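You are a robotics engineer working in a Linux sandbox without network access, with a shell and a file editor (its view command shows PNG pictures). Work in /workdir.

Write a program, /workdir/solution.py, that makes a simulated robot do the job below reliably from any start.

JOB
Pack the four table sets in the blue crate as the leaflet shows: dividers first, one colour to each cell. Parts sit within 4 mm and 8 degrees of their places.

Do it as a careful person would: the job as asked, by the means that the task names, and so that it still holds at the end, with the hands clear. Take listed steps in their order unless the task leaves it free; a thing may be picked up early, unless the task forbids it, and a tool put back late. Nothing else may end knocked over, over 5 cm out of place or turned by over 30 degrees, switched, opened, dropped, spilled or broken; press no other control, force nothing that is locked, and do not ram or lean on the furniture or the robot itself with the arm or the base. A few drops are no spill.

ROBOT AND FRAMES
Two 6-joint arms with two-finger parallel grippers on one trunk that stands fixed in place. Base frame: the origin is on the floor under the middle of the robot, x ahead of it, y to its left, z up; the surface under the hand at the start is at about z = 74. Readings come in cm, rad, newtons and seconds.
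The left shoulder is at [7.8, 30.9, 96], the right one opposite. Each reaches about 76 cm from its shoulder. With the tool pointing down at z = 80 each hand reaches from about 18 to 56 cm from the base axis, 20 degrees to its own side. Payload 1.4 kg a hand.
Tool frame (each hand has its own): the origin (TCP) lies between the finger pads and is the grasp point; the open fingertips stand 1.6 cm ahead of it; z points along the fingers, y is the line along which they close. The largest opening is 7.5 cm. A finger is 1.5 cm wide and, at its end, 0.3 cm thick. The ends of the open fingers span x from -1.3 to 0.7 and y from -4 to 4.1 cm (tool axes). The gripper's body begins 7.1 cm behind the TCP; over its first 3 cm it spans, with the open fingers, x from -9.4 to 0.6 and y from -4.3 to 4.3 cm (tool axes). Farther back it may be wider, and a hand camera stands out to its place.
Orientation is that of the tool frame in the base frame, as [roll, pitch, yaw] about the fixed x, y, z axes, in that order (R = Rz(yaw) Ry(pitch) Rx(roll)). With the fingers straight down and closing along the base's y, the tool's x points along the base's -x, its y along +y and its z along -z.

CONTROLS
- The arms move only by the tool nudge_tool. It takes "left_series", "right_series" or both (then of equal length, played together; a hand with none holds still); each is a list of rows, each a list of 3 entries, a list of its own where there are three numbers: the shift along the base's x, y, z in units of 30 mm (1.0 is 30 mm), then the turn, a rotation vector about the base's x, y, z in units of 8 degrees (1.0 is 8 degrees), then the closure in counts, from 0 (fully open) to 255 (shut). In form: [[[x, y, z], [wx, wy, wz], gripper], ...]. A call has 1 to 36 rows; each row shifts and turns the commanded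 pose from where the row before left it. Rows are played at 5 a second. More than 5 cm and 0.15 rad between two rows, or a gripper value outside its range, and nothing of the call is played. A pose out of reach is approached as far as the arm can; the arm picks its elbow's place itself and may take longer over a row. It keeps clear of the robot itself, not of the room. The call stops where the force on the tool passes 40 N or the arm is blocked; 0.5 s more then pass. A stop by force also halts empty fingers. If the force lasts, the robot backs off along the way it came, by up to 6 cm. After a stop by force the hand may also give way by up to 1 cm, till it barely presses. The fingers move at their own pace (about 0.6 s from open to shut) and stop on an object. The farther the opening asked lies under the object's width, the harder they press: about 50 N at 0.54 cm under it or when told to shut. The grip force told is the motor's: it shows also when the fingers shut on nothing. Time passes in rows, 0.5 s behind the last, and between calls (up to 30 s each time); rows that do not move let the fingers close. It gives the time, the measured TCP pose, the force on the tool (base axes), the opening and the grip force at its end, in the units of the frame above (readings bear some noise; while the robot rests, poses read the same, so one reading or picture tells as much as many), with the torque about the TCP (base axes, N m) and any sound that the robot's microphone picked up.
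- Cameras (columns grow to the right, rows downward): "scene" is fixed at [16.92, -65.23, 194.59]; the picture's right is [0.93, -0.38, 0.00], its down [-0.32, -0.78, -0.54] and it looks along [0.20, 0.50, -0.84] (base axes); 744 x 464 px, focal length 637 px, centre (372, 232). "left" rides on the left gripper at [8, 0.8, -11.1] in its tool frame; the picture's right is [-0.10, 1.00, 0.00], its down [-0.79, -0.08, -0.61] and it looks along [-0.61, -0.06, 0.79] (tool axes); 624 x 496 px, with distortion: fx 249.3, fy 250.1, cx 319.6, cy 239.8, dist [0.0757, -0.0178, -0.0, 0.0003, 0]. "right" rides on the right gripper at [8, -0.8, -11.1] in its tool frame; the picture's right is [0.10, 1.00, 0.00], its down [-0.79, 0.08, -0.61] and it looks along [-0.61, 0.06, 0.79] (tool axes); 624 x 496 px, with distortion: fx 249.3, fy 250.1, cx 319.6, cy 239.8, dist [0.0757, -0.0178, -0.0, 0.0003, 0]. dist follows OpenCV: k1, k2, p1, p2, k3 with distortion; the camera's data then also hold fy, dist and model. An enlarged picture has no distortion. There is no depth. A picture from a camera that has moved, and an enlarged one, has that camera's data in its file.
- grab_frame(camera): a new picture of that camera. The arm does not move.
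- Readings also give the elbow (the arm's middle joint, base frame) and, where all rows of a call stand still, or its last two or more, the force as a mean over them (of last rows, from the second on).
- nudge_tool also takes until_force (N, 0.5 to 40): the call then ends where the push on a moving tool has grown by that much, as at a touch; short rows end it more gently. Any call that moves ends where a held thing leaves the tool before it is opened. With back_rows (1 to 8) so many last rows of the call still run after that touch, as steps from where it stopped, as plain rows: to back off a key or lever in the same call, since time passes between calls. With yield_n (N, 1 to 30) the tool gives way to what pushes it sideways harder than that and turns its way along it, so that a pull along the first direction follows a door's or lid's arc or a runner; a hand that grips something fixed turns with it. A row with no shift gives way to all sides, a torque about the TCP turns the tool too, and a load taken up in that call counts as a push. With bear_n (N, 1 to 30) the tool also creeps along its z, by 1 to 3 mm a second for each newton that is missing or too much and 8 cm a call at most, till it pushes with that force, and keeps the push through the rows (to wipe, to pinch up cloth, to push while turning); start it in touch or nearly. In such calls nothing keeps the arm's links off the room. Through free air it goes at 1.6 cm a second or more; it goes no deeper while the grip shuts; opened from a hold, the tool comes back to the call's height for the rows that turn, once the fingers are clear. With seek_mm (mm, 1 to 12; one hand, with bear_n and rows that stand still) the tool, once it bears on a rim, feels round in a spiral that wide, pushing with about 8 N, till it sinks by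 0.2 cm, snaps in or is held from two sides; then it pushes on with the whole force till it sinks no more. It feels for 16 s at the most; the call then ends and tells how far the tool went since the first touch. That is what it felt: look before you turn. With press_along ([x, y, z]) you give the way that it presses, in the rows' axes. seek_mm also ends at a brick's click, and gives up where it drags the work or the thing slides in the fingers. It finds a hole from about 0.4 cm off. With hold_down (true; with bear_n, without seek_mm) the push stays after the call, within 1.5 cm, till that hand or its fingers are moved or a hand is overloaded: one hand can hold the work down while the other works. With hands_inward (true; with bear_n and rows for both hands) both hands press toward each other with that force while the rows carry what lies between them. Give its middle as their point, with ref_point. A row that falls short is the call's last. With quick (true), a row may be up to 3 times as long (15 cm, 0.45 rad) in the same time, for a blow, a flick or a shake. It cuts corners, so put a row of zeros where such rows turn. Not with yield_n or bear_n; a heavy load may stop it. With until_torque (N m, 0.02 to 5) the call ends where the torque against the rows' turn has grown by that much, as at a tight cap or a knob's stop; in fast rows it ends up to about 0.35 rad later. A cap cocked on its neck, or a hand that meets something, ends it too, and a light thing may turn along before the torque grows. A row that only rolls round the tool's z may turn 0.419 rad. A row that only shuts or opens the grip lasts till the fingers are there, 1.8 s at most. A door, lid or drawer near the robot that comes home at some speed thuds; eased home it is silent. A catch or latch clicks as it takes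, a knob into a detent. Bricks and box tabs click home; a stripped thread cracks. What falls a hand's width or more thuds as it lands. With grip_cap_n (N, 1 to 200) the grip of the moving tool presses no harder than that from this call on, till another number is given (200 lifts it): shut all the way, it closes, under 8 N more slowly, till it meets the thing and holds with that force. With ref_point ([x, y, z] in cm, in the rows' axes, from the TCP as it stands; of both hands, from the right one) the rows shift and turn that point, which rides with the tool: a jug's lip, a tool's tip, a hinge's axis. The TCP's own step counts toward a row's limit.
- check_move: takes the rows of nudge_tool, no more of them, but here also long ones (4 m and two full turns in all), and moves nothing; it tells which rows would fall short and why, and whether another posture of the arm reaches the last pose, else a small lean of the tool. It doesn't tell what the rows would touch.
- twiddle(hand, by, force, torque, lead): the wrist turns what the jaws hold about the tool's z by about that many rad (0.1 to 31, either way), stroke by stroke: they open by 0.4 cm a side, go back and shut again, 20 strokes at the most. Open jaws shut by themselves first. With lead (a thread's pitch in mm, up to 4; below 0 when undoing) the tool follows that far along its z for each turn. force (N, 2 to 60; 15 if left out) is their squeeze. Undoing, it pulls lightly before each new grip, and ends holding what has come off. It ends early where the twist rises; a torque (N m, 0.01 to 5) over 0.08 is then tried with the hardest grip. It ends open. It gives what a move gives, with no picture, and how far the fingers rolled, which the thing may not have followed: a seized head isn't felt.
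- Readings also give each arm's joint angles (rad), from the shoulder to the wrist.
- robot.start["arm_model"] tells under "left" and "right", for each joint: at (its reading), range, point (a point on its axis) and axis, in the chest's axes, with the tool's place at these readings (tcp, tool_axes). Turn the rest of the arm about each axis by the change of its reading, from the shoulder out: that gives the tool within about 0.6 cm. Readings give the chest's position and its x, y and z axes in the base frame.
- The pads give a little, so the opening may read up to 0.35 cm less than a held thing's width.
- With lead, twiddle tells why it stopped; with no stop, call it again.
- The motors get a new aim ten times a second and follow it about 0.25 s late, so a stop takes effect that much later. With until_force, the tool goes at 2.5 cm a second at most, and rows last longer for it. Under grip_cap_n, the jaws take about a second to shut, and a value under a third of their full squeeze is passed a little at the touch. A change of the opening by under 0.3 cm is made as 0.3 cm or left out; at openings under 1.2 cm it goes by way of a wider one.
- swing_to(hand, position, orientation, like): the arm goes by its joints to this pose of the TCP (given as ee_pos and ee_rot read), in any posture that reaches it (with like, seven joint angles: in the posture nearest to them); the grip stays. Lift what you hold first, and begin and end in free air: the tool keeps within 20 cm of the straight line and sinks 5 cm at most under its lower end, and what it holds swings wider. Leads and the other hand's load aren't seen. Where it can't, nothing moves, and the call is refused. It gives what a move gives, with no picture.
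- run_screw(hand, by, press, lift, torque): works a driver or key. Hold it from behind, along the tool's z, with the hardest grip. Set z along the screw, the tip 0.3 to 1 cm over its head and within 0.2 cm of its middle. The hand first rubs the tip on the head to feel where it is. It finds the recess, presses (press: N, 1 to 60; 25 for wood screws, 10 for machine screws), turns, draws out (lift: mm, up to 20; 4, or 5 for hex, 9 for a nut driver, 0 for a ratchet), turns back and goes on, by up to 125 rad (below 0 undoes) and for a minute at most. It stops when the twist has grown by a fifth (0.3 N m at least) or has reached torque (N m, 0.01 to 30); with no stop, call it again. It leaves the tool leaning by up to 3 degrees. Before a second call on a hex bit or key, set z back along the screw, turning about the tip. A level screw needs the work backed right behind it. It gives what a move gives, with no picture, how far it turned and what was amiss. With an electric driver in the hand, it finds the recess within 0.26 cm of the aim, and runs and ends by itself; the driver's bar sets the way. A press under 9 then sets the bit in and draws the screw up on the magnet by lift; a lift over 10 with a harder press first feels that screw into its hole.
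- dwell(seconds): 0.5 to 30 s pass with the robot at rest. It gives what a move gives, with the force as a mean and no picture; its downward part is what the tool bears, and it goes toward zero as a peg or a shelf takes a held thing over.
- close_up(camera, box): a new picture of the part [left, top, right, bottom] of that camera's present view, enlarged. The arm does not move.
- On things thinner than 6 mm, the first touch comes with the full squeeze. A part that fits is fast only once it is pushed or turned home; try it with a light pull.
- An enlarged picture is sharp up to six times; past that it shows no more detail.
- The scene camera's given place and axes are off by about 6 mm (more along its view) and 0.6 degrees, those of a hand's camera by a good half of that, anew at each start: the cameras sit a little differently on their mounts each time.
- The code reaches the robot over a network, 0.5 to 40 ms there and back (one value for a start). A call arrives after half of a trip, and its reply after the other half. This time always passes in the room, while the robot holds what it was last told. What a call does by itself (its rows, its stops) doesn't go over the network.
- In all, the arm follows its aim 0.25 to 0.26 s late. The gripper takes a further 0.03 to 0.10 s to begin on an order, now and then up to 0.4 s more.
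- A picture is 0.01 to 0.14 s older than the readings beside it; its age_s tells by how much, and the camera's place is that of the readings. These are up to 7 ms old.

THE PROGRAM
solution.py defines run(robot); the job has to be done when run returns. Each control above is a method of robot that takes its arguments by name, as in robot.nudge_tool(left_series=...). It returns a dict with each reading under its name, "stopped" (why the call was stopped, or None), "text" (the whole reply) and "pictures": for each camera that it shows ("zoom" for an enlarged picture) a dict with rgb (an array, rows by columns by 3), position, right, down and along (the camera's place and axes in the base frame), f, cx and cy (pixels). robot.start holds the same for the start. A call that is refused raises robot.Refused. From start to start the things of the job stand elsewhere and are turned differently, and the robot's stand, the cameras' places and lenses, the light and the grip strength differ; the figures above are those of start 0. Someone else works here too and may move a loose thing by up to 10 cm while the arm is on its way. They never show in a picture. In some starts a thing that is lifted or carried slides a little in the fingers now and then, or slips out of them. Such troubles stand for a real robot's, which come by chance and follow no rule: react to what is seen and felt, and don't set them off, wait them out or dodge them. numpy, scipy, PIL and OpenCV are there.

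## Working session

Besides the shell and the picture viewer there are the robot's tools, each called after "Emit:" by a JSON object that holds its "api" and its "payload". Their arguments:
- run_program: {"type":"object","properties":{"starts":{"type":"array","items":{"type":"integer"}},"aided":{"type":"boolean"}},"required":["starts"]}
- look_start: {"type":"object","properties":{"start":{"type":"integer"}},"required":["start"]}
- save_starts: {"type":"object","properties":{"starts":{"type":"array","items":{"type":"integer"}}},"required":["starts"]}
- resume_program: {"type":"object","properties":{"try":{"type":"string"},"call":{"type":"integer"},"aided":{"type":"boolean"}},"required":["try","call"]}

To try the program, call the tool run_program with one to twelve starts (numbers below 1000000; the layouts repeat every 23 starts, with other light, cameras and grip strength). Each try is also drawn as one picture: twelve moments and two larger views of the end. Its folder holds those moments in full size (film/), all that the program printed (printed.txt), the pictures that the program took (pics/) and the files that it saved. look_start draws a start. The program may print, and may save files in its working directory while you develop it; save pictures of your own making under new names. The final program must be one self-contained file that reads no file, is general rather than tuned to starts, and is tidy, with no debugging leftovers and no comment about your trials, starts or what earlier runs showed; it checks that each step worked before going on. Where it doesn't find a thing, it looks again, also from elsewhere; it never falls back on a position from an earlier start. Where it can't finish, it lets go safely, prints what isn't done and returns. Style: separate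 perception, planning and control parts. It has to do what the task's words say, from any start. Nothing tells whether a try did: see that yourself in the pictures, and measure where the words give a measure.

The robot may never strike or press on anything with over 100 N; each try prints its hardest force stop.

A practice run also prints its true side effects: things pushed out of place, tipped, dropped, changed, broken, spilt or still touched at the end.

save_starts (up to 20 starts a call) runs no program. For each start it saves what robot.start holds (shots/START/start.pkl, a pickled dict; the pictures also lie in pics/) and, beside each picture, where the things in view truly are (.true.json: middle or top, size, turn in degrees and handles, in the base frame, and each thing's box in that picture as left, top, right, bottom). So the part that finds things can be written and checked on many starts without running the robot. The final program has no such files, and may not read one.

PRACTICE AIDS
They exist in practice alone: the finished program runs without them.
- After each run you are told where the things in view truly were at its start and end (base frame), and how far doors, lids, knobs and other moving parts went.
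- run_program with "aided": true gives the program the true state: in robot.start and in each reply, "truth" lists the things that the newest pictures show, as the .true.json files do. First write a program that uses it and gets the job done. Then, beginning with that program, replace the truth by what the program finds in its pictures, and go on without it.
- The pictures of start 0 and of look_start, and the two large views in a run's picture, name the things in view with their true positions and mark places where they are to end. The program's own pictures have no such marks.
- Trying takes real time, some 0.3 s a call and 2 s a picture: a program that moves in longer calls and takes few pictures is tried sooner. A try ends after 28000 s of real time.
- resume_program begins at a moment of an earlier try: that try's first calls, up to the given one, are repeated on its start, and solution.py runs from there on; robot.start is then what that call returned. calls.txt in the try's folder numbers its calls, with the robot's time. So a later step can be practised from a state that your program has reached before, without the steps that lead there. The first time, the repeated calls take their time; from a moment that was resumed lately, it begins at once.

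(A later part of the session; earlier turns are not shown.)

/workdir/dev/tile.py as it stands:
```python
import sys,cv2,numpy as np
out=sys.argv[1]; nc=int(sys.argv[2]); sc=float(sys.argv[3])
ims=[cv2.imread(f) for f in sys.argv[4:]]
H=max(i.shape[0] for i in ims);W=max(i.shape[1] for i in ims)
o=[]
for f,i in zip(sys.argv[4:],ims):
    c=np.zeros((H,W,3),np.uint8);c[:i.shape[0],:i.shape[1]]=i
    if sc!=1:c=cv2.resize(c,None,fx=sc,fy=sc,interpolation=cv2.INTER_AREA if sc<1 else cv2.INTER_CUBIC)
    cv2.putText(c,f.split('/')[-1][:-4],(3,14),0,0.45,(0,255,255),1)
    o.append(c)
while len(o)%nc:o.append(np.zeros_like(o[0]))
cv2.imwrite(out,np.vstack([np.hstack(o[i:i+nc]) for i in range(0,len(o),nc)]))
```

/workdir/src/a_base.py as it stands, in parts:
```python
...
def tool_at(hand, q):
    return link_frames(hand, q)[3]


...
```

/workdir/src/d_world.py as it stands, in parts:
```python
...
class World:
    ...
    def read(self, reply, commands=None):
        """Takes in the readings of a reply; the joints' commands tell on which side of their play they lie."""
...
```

Emit:
{"api": "run_program", "payload": {"starts": [12,3,11], "aided": true}}

```text
start 12: the program ran to its end; ended at 679 s after 440 calls; force stops 0; side effects: none; picture: runs/013_start12/film.png
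truly, at the start (base frame, cm): blue crate middle [44.5, 17.0, 76.3], turned -90.0 degrees; yellow divider middle [57.1, -14.8, 76.5], turned -92.0 degrees; red divider middle [60.4, -14.9, 76.5], turned -92.0 degrees; white side dish middle [33.3, 54.0, 75.6], turned -89.0 degrees; white soup bowl middle [35.4, -4.4, 76.7], turned -92.0 degrees; white tasting cup middle [56.1, 58.6, 77.2], turned -89.0 degrees; white soup spoon middle [33.1, -26.7, 80.7], turned -92.0 degrees; green side dish middle [31.6, 40.1, 75.6], turned -35.0 degrees; green soup bowl middle [35.0, -16.2, 76.7], turned -92.0 degrees; green tasting cup middle [56.2, 50.8, 77.2], turned -89.0 degrees; green soup spoon middle [38.7, -26.9, 80.7], turned -92.0 degrees; white side dish middle [45.8, 54.1, 75.6], turned -89.0 degrees; white soup bowl middle [47.2, -16.7, 76.7], turned -92.0 degrees; white tasting cup middle [56.4, 35.2, 77.2], turned -89.0 degrees; white soup spoon middle [44.3, -27.1, 80.7], turned -92.0 degrees; green side dish middle [46.0, 40.6, 75.6], turned -89.0 degrees
truly, at the end (base frame, cm): blue crate middle [44.4, 16.8, 76.3], turned -89.0 degrees; yellow divider middle [44.4, 16.9, 76.5], turned -89.0 degrees; red divider middle [44.3, 16.8, 78.9], turned -167.0 degrees; white side dish middle [37.8, 23.5, 75.6], turned 178.0 degrees; white soup bowl middle [50.4, 10.7, 77.8], turned -77.0 degrees; white tasting cup middle [50.8, 56.6, 77.2], turned -81.0 degrees; white soup spoon middle [32.5, -27.1, 80.7], turned -92.0 degrees; green side dish middle [38.1, 9.8, 75.7], turned -25.0 degrees; green soup bowl middle [38.1, 9.3, 77.3], turned -5.0 degrees; green tasting cup middle [50.7, 23.3, 78.5], turned -134.0 degrees; green soup spoon middle [38.8, -26.9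, 80.7], turned -92.0 degrees; white side dish middle [51.6, 8.3, 76.7], turned -115.0 degrees; white soup bowl middle [38.1, 23.1, 77.2], turned 49.0 degrees; white tasting cup middle [50.6, 10.2, 79.1], turned -164.0 degrees; white soup spoon middle [55.7, 4.9, 77.9], turned -87.0 degrees; green side dish middle [50.6, 23.3, 75.6], turned -78.0 degrees
yellow divider A missed
red divider A missed
white cup the white cup is not where it was
white spoon out of reach
white spoon the white spoon is not where it was
real 1682 s cpu 40

start 3: the program ran to its end; ended at 658 s after 409 calls; force stops 0; side effects: none; picture: runs/013_start3/film.png
truly, at the start (base frame, cm): blue crate middle [39.5, 7.0, 76.3], turned -90.0 degrees; yellow divider middle [51.5, -24.0, 76.5], turned -90.0 degrees; red divider middle [54.8, -24.0, 76.5], turned -90.0 degrees; white side dish middle [29.7, 44.2, 75.6], turned -90.0 degrees; white soup bowl middle [29.5, -14.5, 76.7], turned -90.0 degrees; white tasting cup middle [52.5, 48.5, 77.2], turned -90.0 degrees; white soup spoon middle [28.0, -36.8, 80.7], turned -90.0 degrees; green side dish middle [29.7, 30.7, 75.6], turned -90.0 degrees; green soup bowl middle [29.5, -26.3, 76.7], turned -90.0 degrees; green tasting cup middle [52.5, 40.7, 77.2], turned -90.0 degrees; green soup spoon middle [33.6, -36.8, 80.7], turned -90.0 degrees; white side dish middle [42.2, 44.2, 75.6], turned -90.0 degrees; white soup bowl middle [41.7, -26.3, 76.7], turned -90.0 degrees; white tasting cup middle [52.5, 25.1, 77.2], turned -90.0 degrees; white soup spoon middle [39.2, -36.8, 80.7], turned -90.0 degrees; green side dish middle [42.2, 30.7, 75.6], turned -90.0 degrees
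truly, at the end (base frame, cm): blue crate middle [39.5, 7.0, 76.3], turned -90.0 degrees; yellow divider middle [40.2, 6.1, 76.7], turned -80.0 degrees; red divider middle [54.8, -24.0, 76.5], turned -90.0 degrees; white side dish middle [47.0, 0.6, 76.8], turned -94.0 degrees; white soup bowl middle [49.3, 3.1, 78.4], turned -41.0 degrees; white tasting cup middle [33.3, 13.2, 78.6], turned -133.0 degrees; white soup spoon middle [28.0, -36.8, 80.7], turned -90.0 degrees; green side dish middle [33.0, 0.5, 75.6], turned -89.0 degrees; green soup bowl middle [32.8, 0.8, 77.2], turned 31.0 degrees; green tasting cup middle [46.0, 13.4, 78.5], turned -164.0 degrees; green soup spoon middle [33.8, -36.9, 80.7], turned -90.0 degrees; white side dish middle [32.7, 13.5, 75.7], turned -179.0 degrees; white soup bowl middle [32.9, 13.7, 77.4], turned -4.0 degrees; white tasting cup middle [48.1, 2.2, 79.0], turned -71.0 degrees; white soup spoon middle [50.1, -5.5, 80.7], turned -137.0 degrees; green side dish middle [45.9, 13.7, 75.6], turned -46.0 degrees
yellow divider A missed
white cup out of reach
white cup out of reach
no plan green spoon
white spoon out of reach
olution.py", line 1681, in _
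    q0 = h.reading.copy(); o(rig, h, path, *a, **k); _EV.append(('follow', _S['n'], h.name, q0, path[-1], rig.drives[h].command, h.reading.copy(), rig.drives[h].heading.copy()))
                           ~^^^^^^^^^^^^^^^^^^^^^^^
  File "solution.py", line 1364, in follow
    self.play(hand, drive.rows(drive.commands_along(path), stride) + drive.pause(3))
    ~~~~~~~~~^^^^^^^^^^^^^^^^^^^^^^^^^^^^^^^^^^^^^^^^^^^^^^^^^^^^^^^^^^^^^^^^^^^^^^^
  File "solution.py", line 1359, in play
    raise Blocked(reply['stopped'] or 'out of reach')
<run_path>.Blocked: out of reach

real 1467 s cpu 34

start 11: the program ran to its end; ended at 548 s after 349 calls; force stops 0; side effects: sets spoon0 broken; picture: runs/013_start11/film.png
truly, at the start (base frame, cm): blue crate middle [49.5, 27.0, 76.3], turned -90.0 degrees; yellow divider middle [61.2, -4.4, 76.5], turned -90.0 degrees; red divider middle [64.5, -4.4, 76.5], turned -90.0 degrees; white side dish middle [39.7, 64.2, 75.6], turned -90.0 degrees; white soup bowl middle [39.2, 5.3, 76.7], turned -90.0 degrees; white tasting cup middle [62.5, 68.5, 77.2], turned -90.0 degrees; white soup spoon middle [37.6, -17.0, 80.7], turned -90.0 degrees; green side dish middle [39.7, 50.7, 75.6], turned -90.0 degrees; green soup bowl middle [39.1, -6.5, 76.7], turned -90.0 degrees; green tasting cup middle [62.5, 60.7, 77.2], turned -90.0 degrees; green soup spoon middle [43.2, -17.0, 80.7], turned -90.0 degrees; white side dish middle [52.2, 64.2, 75.6], turned -90.0 degrees; white soup bowl middle [51.3, -6.6, 76.7], turned -90.0 degrees; white tasting cup middle [62.5, 45.1, 77.2], turned -90.0 degrees; white soup spoon middle [48.8, -17.1, 80.7], turned -90.0 degrees; green side dish middle [52.2, 50.7, 75.6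], turned -90.0 degrees
truly, at the end (base frame, cm): blue crate middle [49.5, 27.0, 76.3], turned -90.0 degrees; yellow divider middle [61.1, -4.2, 76.5], turned -91.0 degrees; red divider middle [64.5, -4.4, 76.5], turned -90.0 degrees; white side dish middle [43.1, 33.5, 75.6], turned -46.0 degrees; white soup bowl middle [42.4, 7.0, 76.7], turned -95.0 degrees; white tasting cup middle [62.5, 68.5, 77.2], turned -90.0 degrees; white soup spoon middle [-904.4, 855.2, -5993.7], turned -3.0 degrees; green side dish middle [43.0, 20.4, 75.6], turned -118.0 degrees; green soup bowl middle [55.9, 33.5, 77.2], turned 29.0 degrees; green tasting cup middle [42.0, 21.3, 78.5], turned -164.0 degrees; green soup spoon middle [60.8, 38.3, 80.7], turned -42.0 degrees; white side dish middle [56.0, 20.6, 75.6], turned 179.0 degrees; white soup bowl middle [43.2, 33.5, 77.2], turned -32.0 degrees; white tasting cup middle [55.9, 20.5, 77.7], turned -60.0 degrees; white soup spoon middle [48.8, -17.1, 80.7], turned -90.0 degrees; green side dish middle [55.9, 33.4, 75.6], turned -74.0 degrees
yellow divider the yellow divider is not in the fingers
no plan red divider
white bowl stopped in row 10 (left hand): the held thing left the tool; the commanded pose is now the measured one
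no plan white cup
no plan green spoon
no plan white spoon
white spoon out of reach
olution.py", line 1681, in _
    q0 = h.reading.copy(); o(rig, h, path, *a, **k); _EV.append(('follow', _S['n'], h.name, q0, path[-1], rig.drives[h].command, h.reading.copy(), rig.drives[h].heading.copy()))
                           ~^^^^^^^^^^^^^^^^^^^^^^^
  File "solution.py", line 1364, in follow
    self.play(hand, drive.rows(drive.commands_along(path), stride) + drive.pause(3))
    ~~~~~~~~~^^^^^^^^^^^^^^^^^^^^^^^^^^^^^^^^^^^^^^^^^^^^^^^^^^^^^^^^^^^^^^^^^^^^^^^
  File "solution.py", line 1359, in play
    raise Blocked(reply['stopped'] or 'out of reach')
<run_path>.Blocked: out of reach

real 1166 s cpu 28
```

```bash
cd /workdir; for s in 12 3 11; do echo == $s; grep -E 'TEXT|PICK|PUT|PLACED' runs/013_start$s/log.txt | cut -c1-230 | awk '/PICK/{printf "\n%s %s %s %s",$1,$4,$5,$7;next} /PUT/{printf " ->%s%s%s",$5,$6,$7;next} {$2="";printf " |%s",$0}'; echo; done; sed -n '/PICK ydi/,/PICK gdi/p' runs/013_start12/log.txt | cut -c1-170
```

```text
== 12

40 ydi2 right 2.2 ->[0.0.0.4]
59 rdi15 right 3.1 ->[0.0.0.4]
86 gdi4 left 1.9 ->[6.476.470.4 |117  PLACED gdi4 [-1. -0.1 -0.9] tilt 1.1
117 gdi13 left 1.7 ->[-6.47-6.470.4 |146  PLACED gdi13 [ 1.4 -8.7 0.9] tilt 8.9
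146 wdi8 left 1.7 ->[6.47-6.47 |177  PLACED wdi8 [ 0. -0. 0.] tilt 0.0
177 wdi12 left 1.7 ->[-6.476.470.4 |204  PLACED wdi12 [-0.1 2.4 -1.5] tilt 0.5
204 gbo3 left 0.0 ->[6.476.470.8 |232  PLACED gbo3 [-2.1 0.5 1.1] tilt 0.9
232 gbo9 left 0.0 ->[-6.47-6.470.8 |258  PLACED gbo9 [ 0.4 -4.3 2.1] tilt 2.0
258 wbo10 left 0.1 ->[6.47-6.47 |288  PLACED wbo10 [-1.3 1.6 7.3] tilt 2.2
288 wbo6 left 0.8 ->[-6.476.470.8 |313  PLACED wbo6 [ 2. -1.6 1.4] tilt 0.2
313 gcu5 left 0.3 ->[6.476.471.2 |343  PLACED gcu5 [-3.1 -0.9 6.4] tilt 1.8
343 gcu7 left 1.5 ->[-6.47-6.471.2 |371  PLACED gcu7 [-0.6 -3.6 5.6] tilt 2.7
371 wcu1 left 1.4 ->[6.47-6.47 |400  PLACED wcu1 [ 5. -4.4 13.5] tilt 2.5
400 wcu11 left 1.2
403 wsp16 right 2.7 ->[11.05-11.05
433 wsp14 left 2.5
== 3

40 ydi6 right 0.4 ->[0.0.0.4]
65 gdi2 left 2.1 ->[6.476.470.4 |98  PLACED gdi2 [-0.7 2.4 2.8] tilt 3.3
98 gdi1 left 1.8 ->[-6.47-6.470.4 |127  PLACED gdi1 [ 0.9 -0.2 -1.7] tilt 1.4
127 wdi3 left 1.6 ->[6.47-6.47 |156  PLACED wdi3 [ 7.8 -8.7 -0.2] tilt 4.3
156 wdi5 left 1.7 ->[-6.476.470.4 |181  PLACED wdi5 [-1.4 0.8 1.1] tilt 3.9
181 gbo10 left 0.4 ->[6.476.470.8 |203  PLACED gbo10 [ 1. -2.2 1.7] tilt 1.7
203 gbo13 right 0.0 ->[-6.47-6.470.8 |226  PLACED gbo13 [ 1.1 1.6 -2.8] tilt 0.9
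226 wbo15 left 0.2 ->[6.47-6.47 |255  PLACED wbo15 [ 0. -0. -0.] tilt 0.0
255 wbo9 right 0.1 ->[-6.476.470.8 |281  PLACED wbo9 [-0.3 2.1 3.5] tilt 3.7
281 gcu7 left 0.5 ->[6.476.471.2 |311  PLACED gcu7 [ 2.1 -1.4 2.2] tilt 1.6
311 gcu4 left 0.3 ->[-6.47-6.471.2 |334  PLACED gcu4 [ 4.4 -1.3 6.4] tilt 0.1
334 wcu11 left 0.9 ->[6.47-6.47 |360  TEXT None ["left hand out of reach, approached as far as the arm can: row 1 (row 1: the arm can't take that pose from this posture; short by 0.0 cm and 0.07 rad)"]
361 wcu8 left 0.4 ->[-6.476.471.2 |381  TEXT None ["left hand out of reach, approached as far as the arm can: row 1 (row 1: the arm can't take that pose from this posture; short by 0.0 cm and 0.052 rad)"]
382 wsp12 right 3.3 ->[11.05-11.05 |409  TEXT None ["right hand out of reach, approached as far as the arm can: row 23 (row 23: the arm would meet the robot's body; short by 0.8 cm and 0.052 rad)"]
== 11

34 ydi8 left 3.1
54 gdi4 left 1.6 ->[6.476.470.4 |78  PLACED gdi4 [-1. -0.8 -0.9] tilt 0.9
78 gdi5 left 1.7 ->[-6.47-6.470.4 |106  PLACED gdi5 [-0.9 -2.5 -1.7] tilt 1.9
106 wdi14 left 1.7 ->[6.47-6.47 |133  PLACED wdi14 [ 0.1 0.2 -0.8] tilt 0.4
133 wdi18 left 1.8 ->[-6.476.470.4 |155  PLACED wdi18 [ 0.5 0.6 -0.4] tilt 0.2
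155 gbo3 left 0.0 ->[6.476.470.8 |179  PLACED gbo3 [-1.6 -0.5 2.3] tilt 0.9
179 gbo9 left 0.0 ->[-6.47-6.470.8 |210  PLACED gbo9 [ 0.9 -0.9 0.9] tilt 2.1
210 wbo1 left 0.0 |218  TEXT stopped in row 10 (left hand): the held thing left the tool; the commanded pose is now the measured one ['stopped in row 10 (left hand): the held thing left the tool; the commanded pose is now the measured one']
219 wbo7 left 0.0 ->[-6.476.470.8 |243  PLACED wbo7 [1.3 0.6 1.6] tilt 0.3
243 gcu6 left 1.1 ->[6.476.471.2 |264  PLACED gcu6 [0.9 2. 6.4] tilt 1.7
264 gcu11 left 1.9 ->[-6.47-6.471.2 |288  PLACED gcu11 [-4.5 5.1 4.1] tilt 3.3
288 wcu2 left 0.8 ->[6.47-6.47 |309  PLACED wcu2 [-1. -0.7 -1.4] tilt 0.6
309 gsp13 left 2.1 ->[11.0511.050.4 |335  PLACED gsp13 [-0.3 1.1 0.2] tilt 0.5
335 wsp16 left 1.1 ->[-11.0511.050.4 |346  TEXT None ["left hand out of reach, approached as far as the arm can: row 20 (row 20: the arm would meet the robot's body; short by 1.8 cm and 0.087 rad)"] |347  TEXT None ['heard: crash'] |349  TEXT None ["left hand out of reach, approached as far as the arm can: row 2 (row 2: the arm would meet the robot's body; short by 2.9 cm and 0.052 rad)"]
  40   68.3 PICK ydi2 right cost 2.2 [ 57.67 -14.64  74.4 ] z [ 0.02  0.57 -0.82] x [-0.03 -0.82 -0.57]
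  41   82.5   move r by [ 12.38  12.45 -11.04] miss [-1.7 -1.1 -1. ] dq [-1 -2  7  1  1  2] F [-14  -1   1] gap 2.42
  42   82.5 look r  bcr0:0.87(4),132 !wcu1:0.31(5)/0.34(5),72 ydi2:0.97(8),128 !gcu5:0.00(0)/0.05(1),72 !gcu7:0.02(0)/0.05(0),73 !wcu11:0.05(2)/0.06(3),72 | d [-4.7  4.8 
  43   85.5   move r by [-0.12 -0.07 -3.17] miss [ 6.3  0.1 18.7] dq [ -1 -29 -16  12   1  -2] F [6 0 1] gap 2.42
  44   85.5 look r  bcr0:0.83(6)/0.85(8),134 !wcu1:0.42(8)/0.40(8),72 ydi2:0.59(2)/0.62(7),112 !gcu5:0.00(0)/0.00(0),72 !gcu7:0.00(0)/0.00(0),72 !wcu11:0.03(2)/0.07(1),72
  45   87.2   move r by [-0.06 -0.47 -0.18] miss [-1.2  0.3 -0.6] dq [1 1 0 4 0 1] F [-1  0  0] gap 2.42
  46   88.5   move r by [ 0.21 -0.08 -0.03] miss [-1.8  0.3 -0.3] dq [2 0 0 7 3 1] F [-1  0  0] gap 2.42
  47   91.6   move r by [-0.69 -0.07 -2.  ] miss [-1.8 -0.3 -1.6] dq [  0 -15  37 -22   0   0] F [ 1 -1  2] gap 2.42
  48   92.7   grip 0 {} -> 0.21 60.3
  49   96.2   move r by [0.16 0.61 6.69] miss [1.9 0.6 6.2] dq [  1 -14   3  -6   0   7] F [10 -2 -1] gap 0.21
  50   96.2 look r  bcr0:0.82(32)/0.85(5),106 ydi2:0.71(11)/0.68(9),38 !wdi12:0.02(1)/0.09(8),58 | d [-3.4  5.1 -5.9  2.7  9.1  2.5] true-est [7.6 6.7 7.5] tilt 1/7
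  51   96.2 look s  ydi2:0.89(57)/0.97(19),109 | d [15.6 -2.8 13.3 -3.1 -8.2 -1.9] true-est [ 4.9 -7.5 -4.2] tilt 1/2
  51   96.2 HELD [15.1  2.1  8.1] axis in tool [-0.55  0.   -0.84] planned [-0.57  0.   -0.82]
  51   96.2 PUT ydi2 [0.  0.  0.4]
  52  100.7   move r by [-13.01  29.88  -0.84] miss [-4.3 -0.1  5.2] dq [  7 -12  -1  19   7   4] F [-5 -6 -2] gap 0.21
  53  100.7 look r  bcr0:0.80(19)/0.84(8),113 !ydi2:0.54(9)/0.63(11),50 !wcu11:0.05(3)/0.03(1),45 !wdi12:0.44(1)/0.44(0),15 | d [ 0.1  0.  -0.2 -0.  -0.   0.1] true-est [
  54  103.2   move r by [ 0.73  0.37 -0.69] miss [-0.5 -0.2 -3.9] dq [ 0  5  5 -6 -2  3] F [-11 -11   0] gap 0.21
  55  103.2 look s  bcr0:0.98(81)/1.00(2),155 !ydi2:0.50(3)/0.53(2),93 | d [-1.6 -2.1  0.4  0.1 -0.1 -0.2] true-est [ 2.8 -3.8 -4.4] tilt 5/5
  56  103.2 look r  bcr0:0.90(7),117 ydi2:0.55(10)/0.58(10),54 | d [-4.  -1.3 -3.9  0.1  0.1 -0.2] true-est [ 1.6 -0.3 -1.2] tilt 5/5
  57  104.9   move r by [0.2  0.88 0.29] miss [0.1 0.6 1.2] dq [ 0 -3  3 -3 -2  0] F [0 0 1] gap 0.21
  58  107.6   move r by [-0.27 -0.26 -1.63] miss [2.4 4.8 6.6] dq [  1  -3 -14  -7  -7   2] F [-12 -11   3] gap 0.21
  59  108.8   grip 2.4 {} -> 2.39 0.0
  59  108.8 PICK rdi15 right cost 3.1 [ 60.9  -14.57  74.37] z [ 0.16  0.57 -0.81] x [ 0.07 -0.82 -0.56]
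  60  114.0   move r by [ 15.1  -34.27   0.33] miss [-1.8 -2.  -3.1] dq [-3 -2 15 -8  2  1] F [0 1 4] gap 2.39
  61  114.0 look r  bcr0:0.81(4)/0.77(4),120 !wcu1:0.17(0)/0.27(5),55 !gcu5:0.12(1)/0.17(3),73 !gcu7:0.16(0)/0.14(1),62 !gbo9:0.43(1)/0.41(0),35 !wcu11:0.07(2)/0.07(2),72
  62  116.5   move r by [ 0.72 -0.03 -3.32] miss [-1.3  0.3 -2.5] dq [ 1  2  4 -2  2 -2] F [-6  1  2] gap 2.39
  63  116.5 look r  bcr0:0.76(6)/0.75(3),82 !gcu5:0.00(0)/0.00(0),66 !gcu7:0.00(0)/0.00(0),44 rdi15:0.62(6)/0.66(2),103 | d [ 0.5 -0.4 -0.1 -0.1 -0.1  0.1] true-est [ 0.5
  64  118.0   move r by [0.33 0.02 0.07] miss [-0.5  0.6 -0. ] dq [1 0 1 1 0 0] F [-1  0  1] gap 2.39
  65  120.3   move r by [-0.08 -0.   -0.22] miss [ 1.1  0.2 -2.1] dq [ 0  5 -1 -8  0  0] F [-9  0  2] gap 2.39
  66  121.4   grip 0.48 {} -> 0.42 1.8
  67  124.9   move r by [ 0.01 -0.01  1.8 ] miss [-1.7 -0.3 -2.6] dq [-1  0 10 -5 -1  0] F [-1  0 -4] gap 0.4
  68  125.8   grip 0 {} -> 0.21 60.2
  69  128.3   move r by [ 0.53 -0.28  5.29] miss [-1.2  1.   0.5] dq [ 3 -6  8 -2  4  2] F [ 0  0 -4] gap 0.21
  70  128.3 look r  bcr0:0.82(2)/0.84(3),90 !ydi2:0.04(9)/0.04(14),100 !gbo9:0.54(0)/0.61(1),34 !wdi12:0.03(1)/0.03(0),38 !gdi13:0.24(0)/0.32(1),24 rdi15:1.00(33)/1.00(19
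  71  128.3 look s  rdi15:0.94(14),106 | d [-0.8 -3.2 10.9 -0.  -4.  -1.3] true-est [ 1.5 -2.1 -3.5] tilt 11/11
  71  128.3 HELD [-1.5  0.3 -1. ] axis in tool [-0.62  0.01 -0.78] planned [-0.57  0.   -0.82]
  71  128.3 PUT rdi15 [0.  0.  0.4]
  72  135.2   move r by [-22.12  38.35   0.26] miss [-1.7 -0.1 -2.6] dq [  0  19 -32  28  -8   0] F [ -6 -13   0] gap 0.21
  73  135.2 look r  bcr0:0.96(11),148 !rdi15:0.34(3)/0.82(36),42 | d [-0.1 -0.  -0.1 -0.   0.1 -0. ] true-est [-0.1 -0.3 -2.3] tilt 2/1
  74  137.7   move r by [-0.01  0.16  0.35] miss [-1.8  0.9 -0.7] dq [  1  15 -30  20  -8  -4] F [-5 -9  1] gap 0.21
  75  137.7 look s  bcr0:1.00(4),137 rdi15:0.84(1)/0.84(0),130 | d [-1.8  0.2 -1.8  0.7  1.  -0. ] true-est [ 0.1 -0.1 -0. ] tilt 6/6
  76  137.7 look r  bcr0:0.98(1),155 rdi15:0.42(1)/0.82(27),44 | d [-0.3  6.7 14.6  0.5 -6.3  3.1] true-est [  2.1  -7.1 -14.9] tilt 6/1
  77  139.3   move r by [0.73 0.02 0.25] miss [ 0.2  3.9 -0. ] dq [  1  28 -56  21  -7   0] F [ -5 -11  -2] gap 0.21
  78  140.6   move r by [ 0.01 -0.37 -0.01] miss [-1.9 -1.4  6.2] dq [  0   2 -31  35  -6  -2] F [-4 -7 -2] gap 0.21
  79  141.9   move r by [0.23 0.22 0.1 ] miss [ 3.2  6.2 18.2] dq [  1   5 -74  26   1   2] F [-4 -6  0] gap 0.21
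  80  143.2   move r by [-0.27 -0.56 -0.15] miss [-2.5 -4.8 -8.9] dq [ 0  2 26  2 -1 -3] F [ 0 -1 -2] gap 0.21
  81  144.5   move r by [0.21 0.45 0.1 ] miss [-0.1 -0.4  6.7] dq [ -1   0 -28  23  -3   1] F [-2 -4  0] gap 0.21
  82  145.8   move r by [-0.04  0.12 -0.01] miss [ 2.4  4.9 10.9] dq [  1  -6 -24  -4   1   1] F [-2 -4  1] gap 0.21
  83  147.2   move r by [-0.18 -0.5  -0.11] miss [ -5.8 -10.3 -20.9] dq [ 0  1 69 -2 -1 -3] F [ 3  7 -1] gap 0.21
  84  148.5   move r by [0.54 0.98 0.22] miss [ 4.3  7.3 18.5] dq [   0   19 -101   32    0    3] F [-2 -4  1] gap 0.21
  85  153.6   move r by [-0.74 -1.31 -7.21] miss [-0.4 -1.1 -1.4] dq [ 10 -17  46 -23  37   3] F [-4 -4  5] gap 0.21
  86  154.7   grip 2.4 {} -> 2.39 0.0
  86  154.7 PICK gdi4 left cost 1.9 [46.15 40.94 74.25] z [ 0.34 -0.42 -0.84] x [-0.84 -0.54 -0.07]
```

```bash
cd /workdir; cat > dev/t8.py <<'E'
exec(open('/workdir/dev/h.py').read())
R=[]
for run in sys.argv[1:]:
  st,ev=pickle.load(open(run+'/events.pkl','rb'))
  for e in ev:
    if e[0]=='follow':
        _,n,h,q0,goal,cmd,q,hd=e
        d=abs(goal-q0)>1e-6; kind=0 if d[2] else 1 if not d[1] else 2
        R.append((kind,q[2],*((tool_at(h,q)-tool_at(h,goal))[:3,3]*10),*((q-goal)*1000),h=='left'))
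R=np.array(R)
for k,nm in enumerate(('all joints','wrist','shoulder')):
  print(nm)
  for lo,hi in((0,.55),(.55,.7),(.7,.85),(.85,1.1),(1.1,1.5),(1.5,2),(2,3)):
    r=R[(R[:,0]==k)&(R[:,1]>lo)&(R[:,1]<=hi)]
    if len(r): print(' ',lo,len(r),'xy med/90',np.percentile(np.hypot(r[:,2],r[:,3]),[50,90]).round(1),'z 10/50/90',np.percentile(r[:,4],[10,50,90]).round(1),'dq med',np.median(r[:,5:11],0).round(),'|dq|80',np.percentile(abs(r[:,5:11]),80,axis=0).round())
E
python3 dev/t8.py runs/013*; python3 - <<'E'
import pickle,numpy as np
for r,ns in(('3',(360,381,409)),('11',(346,349)),('12',range(425,435))):
  st,ev=pickle.load(open('/workdir/runs/013_start%s/events.pkl'%r,'rb'))
  for e in ev:
    if e[0]=='read' and e[1] in ns:
      for h in('left','right'):
        k=[v for k,v in e[2].items() if k.startswith(h+' hand')]
        if k: print(r,e[1],h,k,e[2][h+'_ee_pos'],e[2][h+'_joint angles'],e[3][h].round(2))
E
```

```text
all joints
  0 3 xy med/90 [2.  4.8] z 10/50/90 [-4.3 -0.7 -0.1] dq med [  1.   2.  20. -18.  -1.  -3.] |dq|80 [ 1. 18. 36. 34.  5.  4.]
  0.55 4 xy med/90 [3.6 6. ] z 10/50/90 [-0.9  6.4 15.1] dq med [ 0. -9. -7.  3. -1.  4.] |dq|80 [ 1. 20. 19. 25.  5.  6.]
  0.7 13 xy med/90 [1.8 3.5] z 10/50/90 [-2.4  0.4  4.7] dq med [ 1. -2. -2.  7. -2.  1.] |dq|80 [ 3. 11. 11. 19.  5.  3.]
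  0.85 47 xy med/90 [1.5 3.2] z 10/50/90 [-3.9 -1.3  2.5] dq med [-1.  2.  1. -1. -1.  0.] |dq|80 [ 3.  9. 13.  8.  5.  4.]
  1.1 88 xy med/90 [1.9 3.7] z 10/50/90 [-4.7 -1.3  1.6] dq med [ 0.  2.  0. -1.  1. -0.] |dq|80 [ 3. 10. 10.  9.  6.  4.]
  1.5 110 xy med/90 [1.8 3.2] z 10/50/90 [-3.4 -0.8  1.9] dq med [-0.  1. -0.  0.  1. -0.] |dq|80 [3. 8. 8. 7. 5. 5.]
  2 35 xy med/90 [1.6 3.9] z 10/50/90 [-2.3 -0.6  1.4] dq med [-0.  1.  0.  0. -0. -1.] |dq|80 [ 3.  4.  6. 11.  5.  5.]
wrist
  0 8 xy med/90 [5.4 9.5] z 10/50/90 [-12.5   6.5  18.2] dq med [ -0.   2. -30.  22.  -1.   0.] |dq|80 [ 1. 14. 72. 29.  5.  3.]
  0.55 4 xy med/90 [1.5 1.8] z 10/50/90 [-0.5  0.5  3.1] dq med [ 1. -1. -0.  2. -0.  1.] |dq|80 [1. 3. 4. 5. 2. 1.]
  0.7 15 xy med/90 [1.7 2.2] z 10/50/90 [-3.9 -0.4  0.7] dq med [-0.  0.  3. -3.  1.  0.] |dq|80 [1. 3. 7. 9. 2. 2.]
  0.85 16 xy med/90 [0.8 1.1] z 10/50/90 [-0.5 -0.1  0.2] dq med [ 0. -0.  1.  0. -2.  0.] |dq|80 [1. 1. 2. 3. 4. 1.]
  1.1 90 xy med/90 [1.3 4.8] z 10/50/90 [-0.5 -0.1  0.8] dq med [-0.  0.  0. -3.  0. -0.] |dq|80 [ 1.  1.  1. 15. 10.  1.]
  1.5 104 xy med/90 [1.4 7.3] z 10/50/90 [-0.6 -0.2  0.7] dq med [-0.  0.  0.  2. -0. -0.] |dq|80 [ 1.  1.  1. 12.  4.  1.]
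  2 27 xy med/90 [1.  2.4] z 10/50/90 [-0.3  0.1  1.1] dq med [-0. -0.  0. -2. -2. -0.] |dq|80 [1. 1. 1. 9. 6. 1.]
shoulder
  0 1 xy med/90 [1.2 1.2] z 10/50/90 [-1.4 -1.4 -1.4] dq med [ 10. -17.  46. -23.  37.   3.] |dq|80 [10. 17. 46. 23. 37.  3.]
  0.55 2 xy med/90 [3.6 5.1] z 10/50/90 [-0.8  2.5  5.8] dq med [  0.  -9.  12. -14.  -3.   1.] |dq|80 [ 1. 13. 33. 19.  5.  1.]
  0.7 1 xy med/90 [2.6 2.6] z 10/50/90 [8.6 8.6 8.6] dq med [ -0. -19.   0.  -1.  -2.  -0.] |dq|80 [ 0. 19.  0.  1.  2.  0.]
  0.85 10 xy med/90 [1. 2.] z 10/50/90 [-5.1 -1.8  2. ] dq med [ 0.  3.  0. -2. -0. -0.] |dq|80 [1. 9. 3. 4. 2. 1.]
  1.1 27 xy med/90 [1.2 5.5] z 10/50/90 [-2.8  0.9 16.9] dq med [-0. -2.  1. -2. -0.  0.] |dq|80 [ 1. 16.  3.  4.  2.  1.]
  1.5 32 xy med/90 [0.9 2.8] z 10/50/90 [-1.3  0.4  5.3] dq med [-0. -2.  0. -1. -0. -0.] |dq|80 [ 1. 10.  1.  4.  1.  1.]
  2 8 xy med/90 [1.4 6. ] z 10/50/90 [-0.6  1.9  7.3] dq med [ 0. -7. -0. -2.  0. -0.] |dq|80 [ 1. 13.  2.  5.  2.  1.]
3 360 left ["row 1 (row 1: the arm can't take that pose from this posture; short by 0.0 cm and 0.07 rad)"] [45.86, -0.78, 83.17] [0.7, 0.792, 0.0, 1.328, 0.649, 1.859, 0.651] [0.7  0.87 1.33 0.65 1.84 0.65]
3 381 left ["row 1 (row 1: the arm can't take that pose from this posture; short by 0.0 cm and 0.052 rad)"] [33.11, 12.92, 81.76] [0.562, 0.304, 0.0, 2.149, 0.435, 1.51, -0.229] [ 0.57  0.36  2.16  0.43  1.5  -0.22]
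3 409 right ["row 23 (row 23: the arm would meet the robot's body; short by 0.8 cm and 0.052 rad)"] [11.6, -38.54, 96.66] [-0.997, -0.661, 0.0, 2.302, 1.337, 1.546, -0.075] [-1.58 -0.09  1.83  1.24  1.58  0.01]
11 346 left ["row 20 (row 20: the arm would meet the robot's body; short by 1.8 cm and 0.087 rad)"] [27.23, 25.75, 93.06] [0.216, -0.604, 0.0, 2.501, 0.665, 1.635, 0.147] [-0.17 -0.1   2.27  0.35  1.88  0.53]
11 349 left ["row 2 (row 2: the arm would meet the robot's body; short by 2.9 cm and 0.052 rad)"] [26.26, 26.67, 93.83] [0.182, -0.651, 0.0, 2.487, 0.737, 1.632, 0.148] [-0.88 -0.09  1.83  1.24  1.56 -0.01]
```

```bash
cd /workdir; cat > dev/lg.sh <<'E'
awk -v a=$2 -v b=$3 '$1>=a&&$1<=b' /workdir/runs/$1/log.txt | sed -E 's/ ![a-z]+[0-9]+:[^ ]+//g; s/ +/ /g; s/\[ /[/g; s/ \]/]/g' | cut -d' ' -f2,4- | cut -c1-${4:-170}
E
sh dev/lg.sh 013_start11 78 106; sh dev/lg.sh 013_start11 192 218;  sh dev/lg.sh 013_start11 276 288; sh dev/lg.sh 013_start3 374 381
```

```text
78 look l bcr0:0.93(0),67 gdi4:1.00(7),68 | d [-1. 0.5 0.6 -0.5 0.5 -0.] true-est [0.4 0.1 1.3] tilt 0/1
78 PLACED gdi4 [-1. -0.8 -0.9] tilt 0.9
78 PICK gdi5 left cost 1.7 [38.44 52.34 74.38] z [0.35 -0.42 -0.84] x [-0.84 -0.54 -0.08]
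79 move l by [-15.97 21.73 -4.03] miss [1. 3. -0.1] dq [-1 1 -5 -7 2 -3] F [-3 -8 1] gap 1.91
80 look l bcr0:0.94(8),108 gdi5:0.89(6),82 | d [-0.3 3.4 -1.5 0.5 -0.3 -0.2] true-est [0.2 0.3 0.8] tilt 0/0
81 move l by [0.75 -1.85 -3.33] miss [-0.1 1.2 0.3] dq [0 -6 7 -10 5 -2] F [-1 0 3] gap 1.91
82 look l bcr0:0.98(3),100 gdi5:0.92(2),76 | d [-0.8 -0.1 -0.7 -0.1 0. 0.] true-est [0.1 0.3 0.8] tilt 0/0
83 move l by [0.45 -0.16 0.19] miss [-0.7 -0.2 0.2] dq [0 0 -2 5 3 -2] F [-3 -4 1] gap 1.91
84 move l by [-0.19 -0.25 -0.63] miss [-0.8 -0.3 -1.7] dq [-1 3 2 -2 2 1] F [-2 -4 3] gap 1.91
85 grip 0 {} -> 0.43 50.0
86 move l by [0.28 -0.14 6.77] miss [-0.1 1.7 -1.7] dq [-1 3 0 -7 4 -1] F [-2 1 -5] gap 0.43
87 look l bcr0:0.82(19)/0.94(3),119 gdi5:0.98(1),63 | d [-1.7 0.5 0.4 -1.3 0.3 -0.7] true-est [0.6 1.1 0.2] tilt 1/1
88 look s bcr0:1.00(0),16 gdi5:0.94(1),81 | d [-0.3 0. 0. -0.3 -0.1 -0.1] true-est [0.8 1.1 0.2] tilt 1/0
88 HELD [-0.9 0.7 0.6] axis in tool [-0.08 -0.54 -0.84] planned [-0.07 -0.54 -0.84]
88 PUT gdi5 [-6.47 -6.47 0.4]
89 move l by [6.69 -32.15 2.15] miss [-0.3 -0.3 -0.1] dq [1 -3 5 -5 0 3] F [-9 0 -1] gap 0.43
90 look l bcr0:0.95(8),84 gdi5:0.90(3),63 | d [0.1 -0.2 -0.1 -0.2 0.1 -0.] true-est [1.1 0.2 1.8] tilt 15/15
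91 move l by [0.01 -0.01 -5.78] miss [1.1 -0.9 0.1] dq [2 2 -4 0 -1 -1] F [0 1 3] gap 0.43
92 look s bcr0:1.00(1),124 gdi5:1.00(3),56 | d [0.8 1.2 0.3 0.1 -0.1 0.1] true-est [0.5 -0.3 1.5] tilt 15/15
93 look l bcr0:0.99(5),94 gdi5:0.92(1),61 | d [0. 0.3 0.2 -0.1 0.1 0.] true-est [1.1 0.2 1.5] tilt 15/15
94 move l by [0.4 0.03 -0.01] miss [-1.5 0.6 -0.4] dq [0 1 0 5 3 -1] F [-3 0 1] gap 0.43
95 move l by [0.14 -0.06 0.02] miss [1.6 1. 0.1] dq [-2 0 -1 -5 3 0] F [1 0 1] gap 0.43
96 move l by [-0.13 -0.1 0.03] miss [-0.9 1.2 -0.6] dq [-1 0 1 3 6 0] F [0 1 0] gap 0.43
97 move l by [0.12 -0.11 0.04] miss [-1.1 0.6 -0.4] dq [0 0 0 4 4 0] F [-2 0 1] gap 0.43
98 move l by [0.06 -0.06 0.02] miss [1.4 0. -0.1] dq [0 1 0 -6 0 0] F [-1 0 1] gap 0.43
99 move l by [-0.15 -0. -0.] miss [-0.4 0. 0.2] dq [0 -1 0 2 1 0] F [1 0 1] gap 0.43
100 move l by [0.09 -0. 0.] miss [-0.8 -0.2 -0.2] dq [0 0 0 3 0 0] F [-2 0 1] gap 0.43
101 move l by [-0.45 0. -0.96] miss [0.5 -0.3 0.5] dq [1 -2 1 -3 0 0] F [0 0 2] gap 0.43
102 look l bcr0:1.00(1),91 gdi5:0.89(1),61 | d [-0. -0.1 -0. -0.1 -0. -0.] true-est [1. 0. 0.9] tilt 15/15
103 grip 2.3 {} -> 2.3 0.8
104 move l by [0.03 1.59 4.8] miss [0.4 0.4 0.2] dq [-2 7 -11 12 -3 -3] F [0 0 -4] gap 2.3
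105 look s bcr0:1.00(0),152 gdi5:1.00(3),66 | d [-0.4 -2. -2.4 -1.4 1.3 0.] true-est [-0.1 0.5 2.7] tilt 0/2
106 look l bcr0:0.98(1),108 gdi5:1.00(2),68 | d [-1.2 -1. 0.8 0.1 0. -0.1] true-est [0.4 1. 2.] tilt 0/2
106 PLACED gdi5 [-0.9 -2.5 -1.7] tilt 1.9
106 PICK wdi14 left cost 1.7 [50.7 66.02 74.44] z [0.23 0.51 -0.83] x [-0.95 0.3 -0.08]
192 move l by [-4.35 14.15 0.25] miss [3.1 0.7 -0.4] dq [1 2 -3 -9 10 0] F [10 -2 -1] gap 0.55
193 look l bcr0:0.96(10),57 gbo9:0.95(3),62 | d [0.2 0.2 0.1 -0. -0. 0.1] 
194 move l by [-0.46 0.2 -5.66] miss [1.1 0.5 -2.] dq [-1 8 -6 -1 2 -1] F [-1 -1 2] gap 0.55
195 look s bcr0:1.00(0),138 gbo9:1.00(2),78 | d [-0.1 0.4 0.6 -0.1 -0.1 -0.] 
196 look l bcr0:0.95(8),48 gbo9:0.97(1),61 | d [0.1 0.3 0.2 0.1 0. 0.1] 
197 move l by [0.29 -0.14 -0.04] miss [2.4 0.1 -0.5] dq [0 1 -1 -9 3 -1] F [1 0 1] gap 0.55
198 move l by [-0.26 -0.02 0.04] miss [1.1 -0.4 -0.8] dq [0 0 3 -9 -2 0] F [1 0 1] gap 0.55
199 move l by [-0.16 0.04 0.02] miss [1.1 -0.2 -0.4] dq [0 0 1 -6 -1 1] F [-2 0 1] gap 0.55
200 move l by [-0.13 0.02 0.02] miss [1.3 -0. -0.3] dq [0 0 0 -5 0 0] F [-2 -1 1] gap 0.55
201 move l by [-0.13 -0.01 0.02] miss [-0.6 -0.1 -0.2] dq [1 1 0 2 1 0] F [-2 0 0] gap 0.55
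202 move l by [0.05 0.04 -0.01] miss [1.4 1.2 -0.3] dq [0 0 0 -5 7 0] F [-4 -1 1] gap 0.55
203 move l by [-0.13 -0.11 0.02] miss [0.3 1. -0.5] dq [0 0 2 -3 5 0] F [-2 0 0] gap 0.55
204 move l by [-0.07 -0.13 0.01] miss [0.2 -0.2 -0.3] dq [0 0 1 -2 0 -1] F [-3 -1 0] gap 0.55
205 move l by [-0.33 0.05 -0.78] miss [1.1 0.4 2.5] dq [-2 -6 0 0 0 0] F [-5 1 3] gap 0.55
206 look l bcr0:0.87(2),55 gbo9:0.98(1),61 | d [-0. -0. 0.1 -0. 0. 0.] 
207 grip 1.5 {} -> 1.52 0.1
208 move l by [1.09 0.63 4.9] miss [1.1 0.1 2.9] dq [1 -9 3 -4 2 -2] F [-1 -1 -4] gap 1.52
209 look s bcr0:1.00(0),144 gbo9:0.98(1),88 | d [1.7 0.9 0.4 -1.4 0.6 -0.] 
210 look l bcr0:0.97(4),72 gbo9:0.99(7),82 | d [-0.4 -1.5 0.6 -0.2 0.9 -0.3] 
210 PLACED gbo9 [0.9 -0.9 0.9] tilt 2.1
210 PICK wbo1 left cost 0.0 [38.37 7.11 74.4] z [-0.1 -0.17 -0.98] x [-0.51 0.85 -0.09]
211 move l by [-4.51 -16.04 -1.58] miss [-3.7 2.2 -5.4] dq [-1 11 5 5 -3 -3] F [-1 2 2] gap 1.91
212 look l bcr0:1.00(1),42 wbo1:1.00(0),62 | d [0.6 -0.7 0.8 -0.1 -0.1 -0.1] true-est [-0.2 0.3 -1.] tilt 0/0
213 move l by [-0.33 -0.85 -3.15] miss [-0.7 0. 0.5] dq [3 -5 6 -3 7 2] F [1 0 2] gap 1.91
214 look l bcr0:1.00(1),34 wbo1:0.98(1),58 | d [-0.1 -0.3 -0.1 -0. -0. -0.1] true-est [-0.2 0.3 -0.9] tilt 0/0
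215 move l by [0.17 -0.19 -0.01] miss [-0.1 0.8 -0.1] dq [-1 -1 2 0 0 0] F [-1 0 2] gap 1.91
216 move l by [-0.15 0.09 -0.44] miss [1.4 0.1 0.9] dq [-2 -3 1 -4 0 -1] F [-2 1 4] gap 1.91
217 grip 0 {} -> 0.51 50.1
218 TEXT stopped in row 10 (left hand): the held thing left the tool; the commanded pose is now the measured one ['stopped in row 10 (left hand): the held thing left the 
276 look l bcr0:0.96(4),59 gcu11:0.70(1)/0.84(10),73 | d [15.4 0.5 -1.4 0.6 -1.3 -0.] true-est [-12. 7.2 0.9] tilt 0/1
277 move l by [-1. 0.4 -5.23] miss [0.2 0.4 1.5] dq [-1 -6 1 2 0 -1] F [0 -1 4] gap 5.5
278 look s bcr0:1.00(1),133 gcu11:0.81(1)/0.88(16),36 | d [1.6 0.1 0.4 -0. 0.1 0.] true-est [-13.4 7.4 0.7] tilt 0/0
279 look l bcr0:0.95(5),55 gcu11:0.88(1),67 | d [0.3 -0. 0. -0. 0. 0.] true-est [-13.2 7.5 1.] tilt 0/0
280 move l by [0.47 0.09 0.3] miss [-0.5 0.5 0.] dq [-1 -2 2 1 0 -1] F [0 -2 2] gap 5.5
281 move l by [0.06 -0.05 0.06] miss [0.1 -0.8 0.] dq [2 1 0 -1 0 2] F [1 -1 2] gap 5.5
282 move l by [-0.04 0.06 -0.05] miss [0.1 0.3 -0.2] dq [-1 1 1 -2 -1 0] F [1 -1 1] gap 5.5
283 move l by [-0.59 0.11 -1.5] miss [1.7 0. 4.6] dq [1 -14 2 -1 3 0] F [-4 0 5] gap 5.5
284 look l bcr0:0.95(5),55 gcu11:0.92(1),65 | d [-0.1 -0.1 -0. 0. 0.1 0.] true-est [-13.1 8.2 1.] tilt 1/1
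285 grip 6.8 {} -> 6.79 0.1
286 move l by [-0.04 -0.07 4.98] miss [-0.5 0.1 -0.6] dq [0 0 3 -2 1 0] F [0 0 -4] gap 6.79
287 look s bcr0:1.00(1),140 gcu11:0.86(16),54 | d [-4.4 2.4 3.2 -3.1 -4.6 0.] true-est [-6.4 1.1 2.4] tilt 0/5
288 look l bcr0:0.89(6),89 gcu11:0.83(10)/0.85(13),79 | d [-0.2 0.5 2.4 1. 1.9 0.] true-est [-5.2 1.2 1.3] tilt 0/3
288 PLACED gcu11 [-4.5 5.1 4.1] tilt 3.3
288 PICK wcu2 left cost 0.8 [61.32 47.2 74.55] z [0.58 -0. -0.82] x [-0.82 -0. -0.58]
374 move l by [0.01 -0.21 -5.74] miss [-2.1 2.7 -0.5] dq [-4 3 -3 17 0 0] F [0 1 4] gap 5.65
375 look s bcr0:0.95(2),57 | d [-0. 0.1 -0.1 0. 0. -0.] true-est [-1.2 0. -1.4] tilt 1/1
376 look l bcr0:0.97(1),103 wcu8:0.72(5)/0.78(3),69 | d [-0.3 0.5 0.3 0.4 0. 0.1] true-est [-1.1 -0.8 -1.9] tilt 1/1
377 move l by [0.66 -0.56 0.06] miss [-0.3 0.7 -0.] dq [0 0 0 3 3 0] F [0 2 2] gap 5.65
378 move l by [0.03 -0.1 0.01] miss [-0.2 0.5 -0.2] dq [-1 0 1 1 0 0] F [-2 1 3] gap 5.65
379 move l by [-0.45 0.29 -1.08] miss [4.7 -2.5 9.2] dq [-1 -29 -2 -1 0 -1] F [-5 4 11] gap 5.65
380 look l bcr0:0.95(5),102 wcu8:0.74(3)/0.73(1),69 | d [-0. -0.3 -0.2 -0.2 0.1 -0.] true-est [-1. -0.1 -0.5] tilt 1/1
381 TEXT None ["left hand out of reach, approached as far as the arm can: row 1 (row 1: the arm can't take that pose from this posture; short by 0.0 cm and 0.052 rad)"]
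```

```bash
cd /workdir; sh dev/lg.sh 013_start11 264 275; sh dev/lg.sh 013_start11 34 54;  cd runs/013_start11; python3 ../../dev/tile.py ../../dev/a.png 3 0.6 ov273.jpg ov276.jpg ov278.jpg ov279.jpg ov288.jpg ov052.jpg
```

```text
264 look l bcr0:0.85(5),82 gcu6:0.97(5),80 | d [0.1 -1.8 3.9 0.9 0.6 -0.] 
264 PLACED gcu6 [0.9 2. 6.4] tilt 1.7
264 PICK gcu11 left cost 1.9 [61.24 62.9 74.4] z [0.49 0.49 -0.72] x [-0.51 -0.51 -0.69]
265 move l by [6.27 27.53 -1.09] miss [-0.9 -2. -5.3] dq [1 5 6 0 -4 0] F [-12 -5 1] gap 7.45
266 look l gcu11:0.89(1),88 | d [0.2 0.3 0.8 -0. -0.1 0.] true-est [-1. -1.5 0.6] tilt 0/0
267 move l by [0.03 0.3 -3.35] miss [1.4 0.1 -1.4] dq [0 10 -14 6 -4 0] F [2 1 3] gap 7.45
268 look l gcu11:0.78(2)/0.80(2),88 | d [-0.3 0.5 -0.4 -0.1 0. 0.] true-est [-1. -1.6 0.6] tilt 0/0
269 move l by [-0.07 0.1 0.02] miss [-0.1 -0.9 0.2] dq [1 -3 5 -1 -2 0] F [-10 -5 2] gap 7.45
270 move l by [-0.06 -0.03 -0.31] miss [-0.7 -0.6 -5.] dq [0 9 -2 0 -1 0] F [-4 -2 3] gap 7.45
271 grip 0 {} -> 5.5 49.8
272 move l by [0.06 0.03 7.06] miss [-0.6 -3.5 -4.2] dq [3 0 10 1 -7 1] F [-1 0 -5] gap 5.5
273 look l gcu11:0.77(1)/0.75(2),77 | d [-2.3 -1.6 0.4 -0.2 0.7 -0.] true-est [-0.7 0.6 -0.9] tilt 0/1
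274 look s gcu11:0.74(0)/0.74(5),35 | d [-0.2 0.2 0.1 0. 0. 0.] true-est [-0.4 0.6 -0.] tilt 0/1
274 HELD [-0.4 -1. 5.4] axis in tool [-0.69 0.01 -0.72] planned [-0.69 0. -0.72]
274 PUT gcu11 [-6.47 -6.47 1.2]
275 move l by [-19.52 -41.19 -0.03] miss [-1.1 1.2 -2.3] dq [-1 5 -4 11 3 -3] F [6 -1 -2] gap 5.5
34 look s bcr0:1.00(1),82
34 SURVEY 19 bcr0 [48.5 29.4] wbo1 [38.2 7.7] wcu2 [61.9 47.5] gbo3 [38. -4.] gdi4 [51.6 53.1] gdi5 [39.1 53.3] gcu6 [61.8 55.3] wbo7 [50. -4.3] ydi8 [59.9 -2.1] gbo9 [50
34 PICK ydi8 left cost 3.1 [59.91 -2.13 74.4] z [0.31 -0.38 -0.87] x [0.15 0.92 -0.35]
35 move r by [-26.99 -23.41 7.02] miss [-1.5 0.5 -1.2] dq [-3 1 4 2 0 -5] F [4 -4 3] gap 7.49
36 move l by [37.29 -51.5 -16.51] miss [1.9 -3. 2.3] dq [2 -2 2 -16 -2 1] F [-3 2 1] gap 2.46
37 look l ydi8:0.99(12),101 | d [10.5 -2.9 -1.4 2. -0.2 5.5] true-est [2.3 -7.7 -5.9] tilt 0/2
38 move l by [1.24 0.93 -3.55] miss [0.6 -1. -1.6] dq [1 -2 13 -17 -3 -8] F [-14 7 2] gap 2.46
39 look l ydi8:0.94(5),123 | d [-2.3 -3.6 -2.9 -0.1 -0.1 0.2] true-est [-0.5 -4.2 -5.9] tilt 0/1
40 move l by [0.74 -0.04 0.39] miss [1.3 -1.1 1.2] dq [1 4 -10 0 3 1] F [2 -2 1] gap 2.46
41 move l by [-0.15 0.2 -0.12] miss [-0.8 1.2 -2.8] dq [0 3 3 1 2 -1] F [6 -4 1] gap 2.46
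42 move l by [0.1 -0.14 0.08] miss [1.4 -1.2 4.] dq [0 -3 -6 1 -1 0] F [4 -2 2] gap 2.46
43 move l by [-0.17 0.05 -0.1] miss [-1.9 1.4 -3.8] dq [0 3 5 4 0 0] F [6 -4 0] gap 2.46
44 move l by [0.2 -0.16 0.14] miss [0.4 -0.3 -0.4] dq [0 0 3 -6 1 0] F [7 -6 1] gap 2.46
45 move l by [-0.14 0.11 -0.1] miss [-1.9 1.4 -6.5] dq [0 2 17 -11 1 1] F [6 -3 0] gap 2.46
46 move l by [0.15 -0.01 0.08] miss [1.6 -0.1 3.5] dq [0 -3 -4 0 4 -1] F [-5 4 2] gap 2.46
47 move l by [-0.16 -0.01 -0.08] miss [-1.3 1.1 -4.] dq [0 4 4 0 1 0] F [8 -4 0] gap 2.46
48 grip 0.8 {} -> 0.78 4.4
49 move l by [-0.03 0.05 1.81] miss [-1.3 -0.5 2.8] dq [2 -5 -3 10 2 -1] F [-2 1 -3] gap 0.7
50 grip 0 {} -> 0.0 38.2
51 move l by [0.25 -0.01 3.79] miss [-1.7 0.4 0.] dq [1 -20 40 -18 0 -2] F [-12 5 -1] gap 0.0
52 look l ydi8:1.00(22),54 | d [4.3 -11.8 4.8 -7.8 -2.4 3.6] true-est [-0.7 2.2 -49.3] tilt 0/11
53 look s | d [0. -7.9 0. -0.2 0.2 -0.5] true-est [7. 2.8 -48.] tilt 0/11
54 grip 2.4 {} -> 2.42 0.2
54 PICK gdi4 left cost 1.6 [51.6 53.13 74.4] z [0.45 -0.32 -0.84] x [-0.67 -0.74 -0.07]
```

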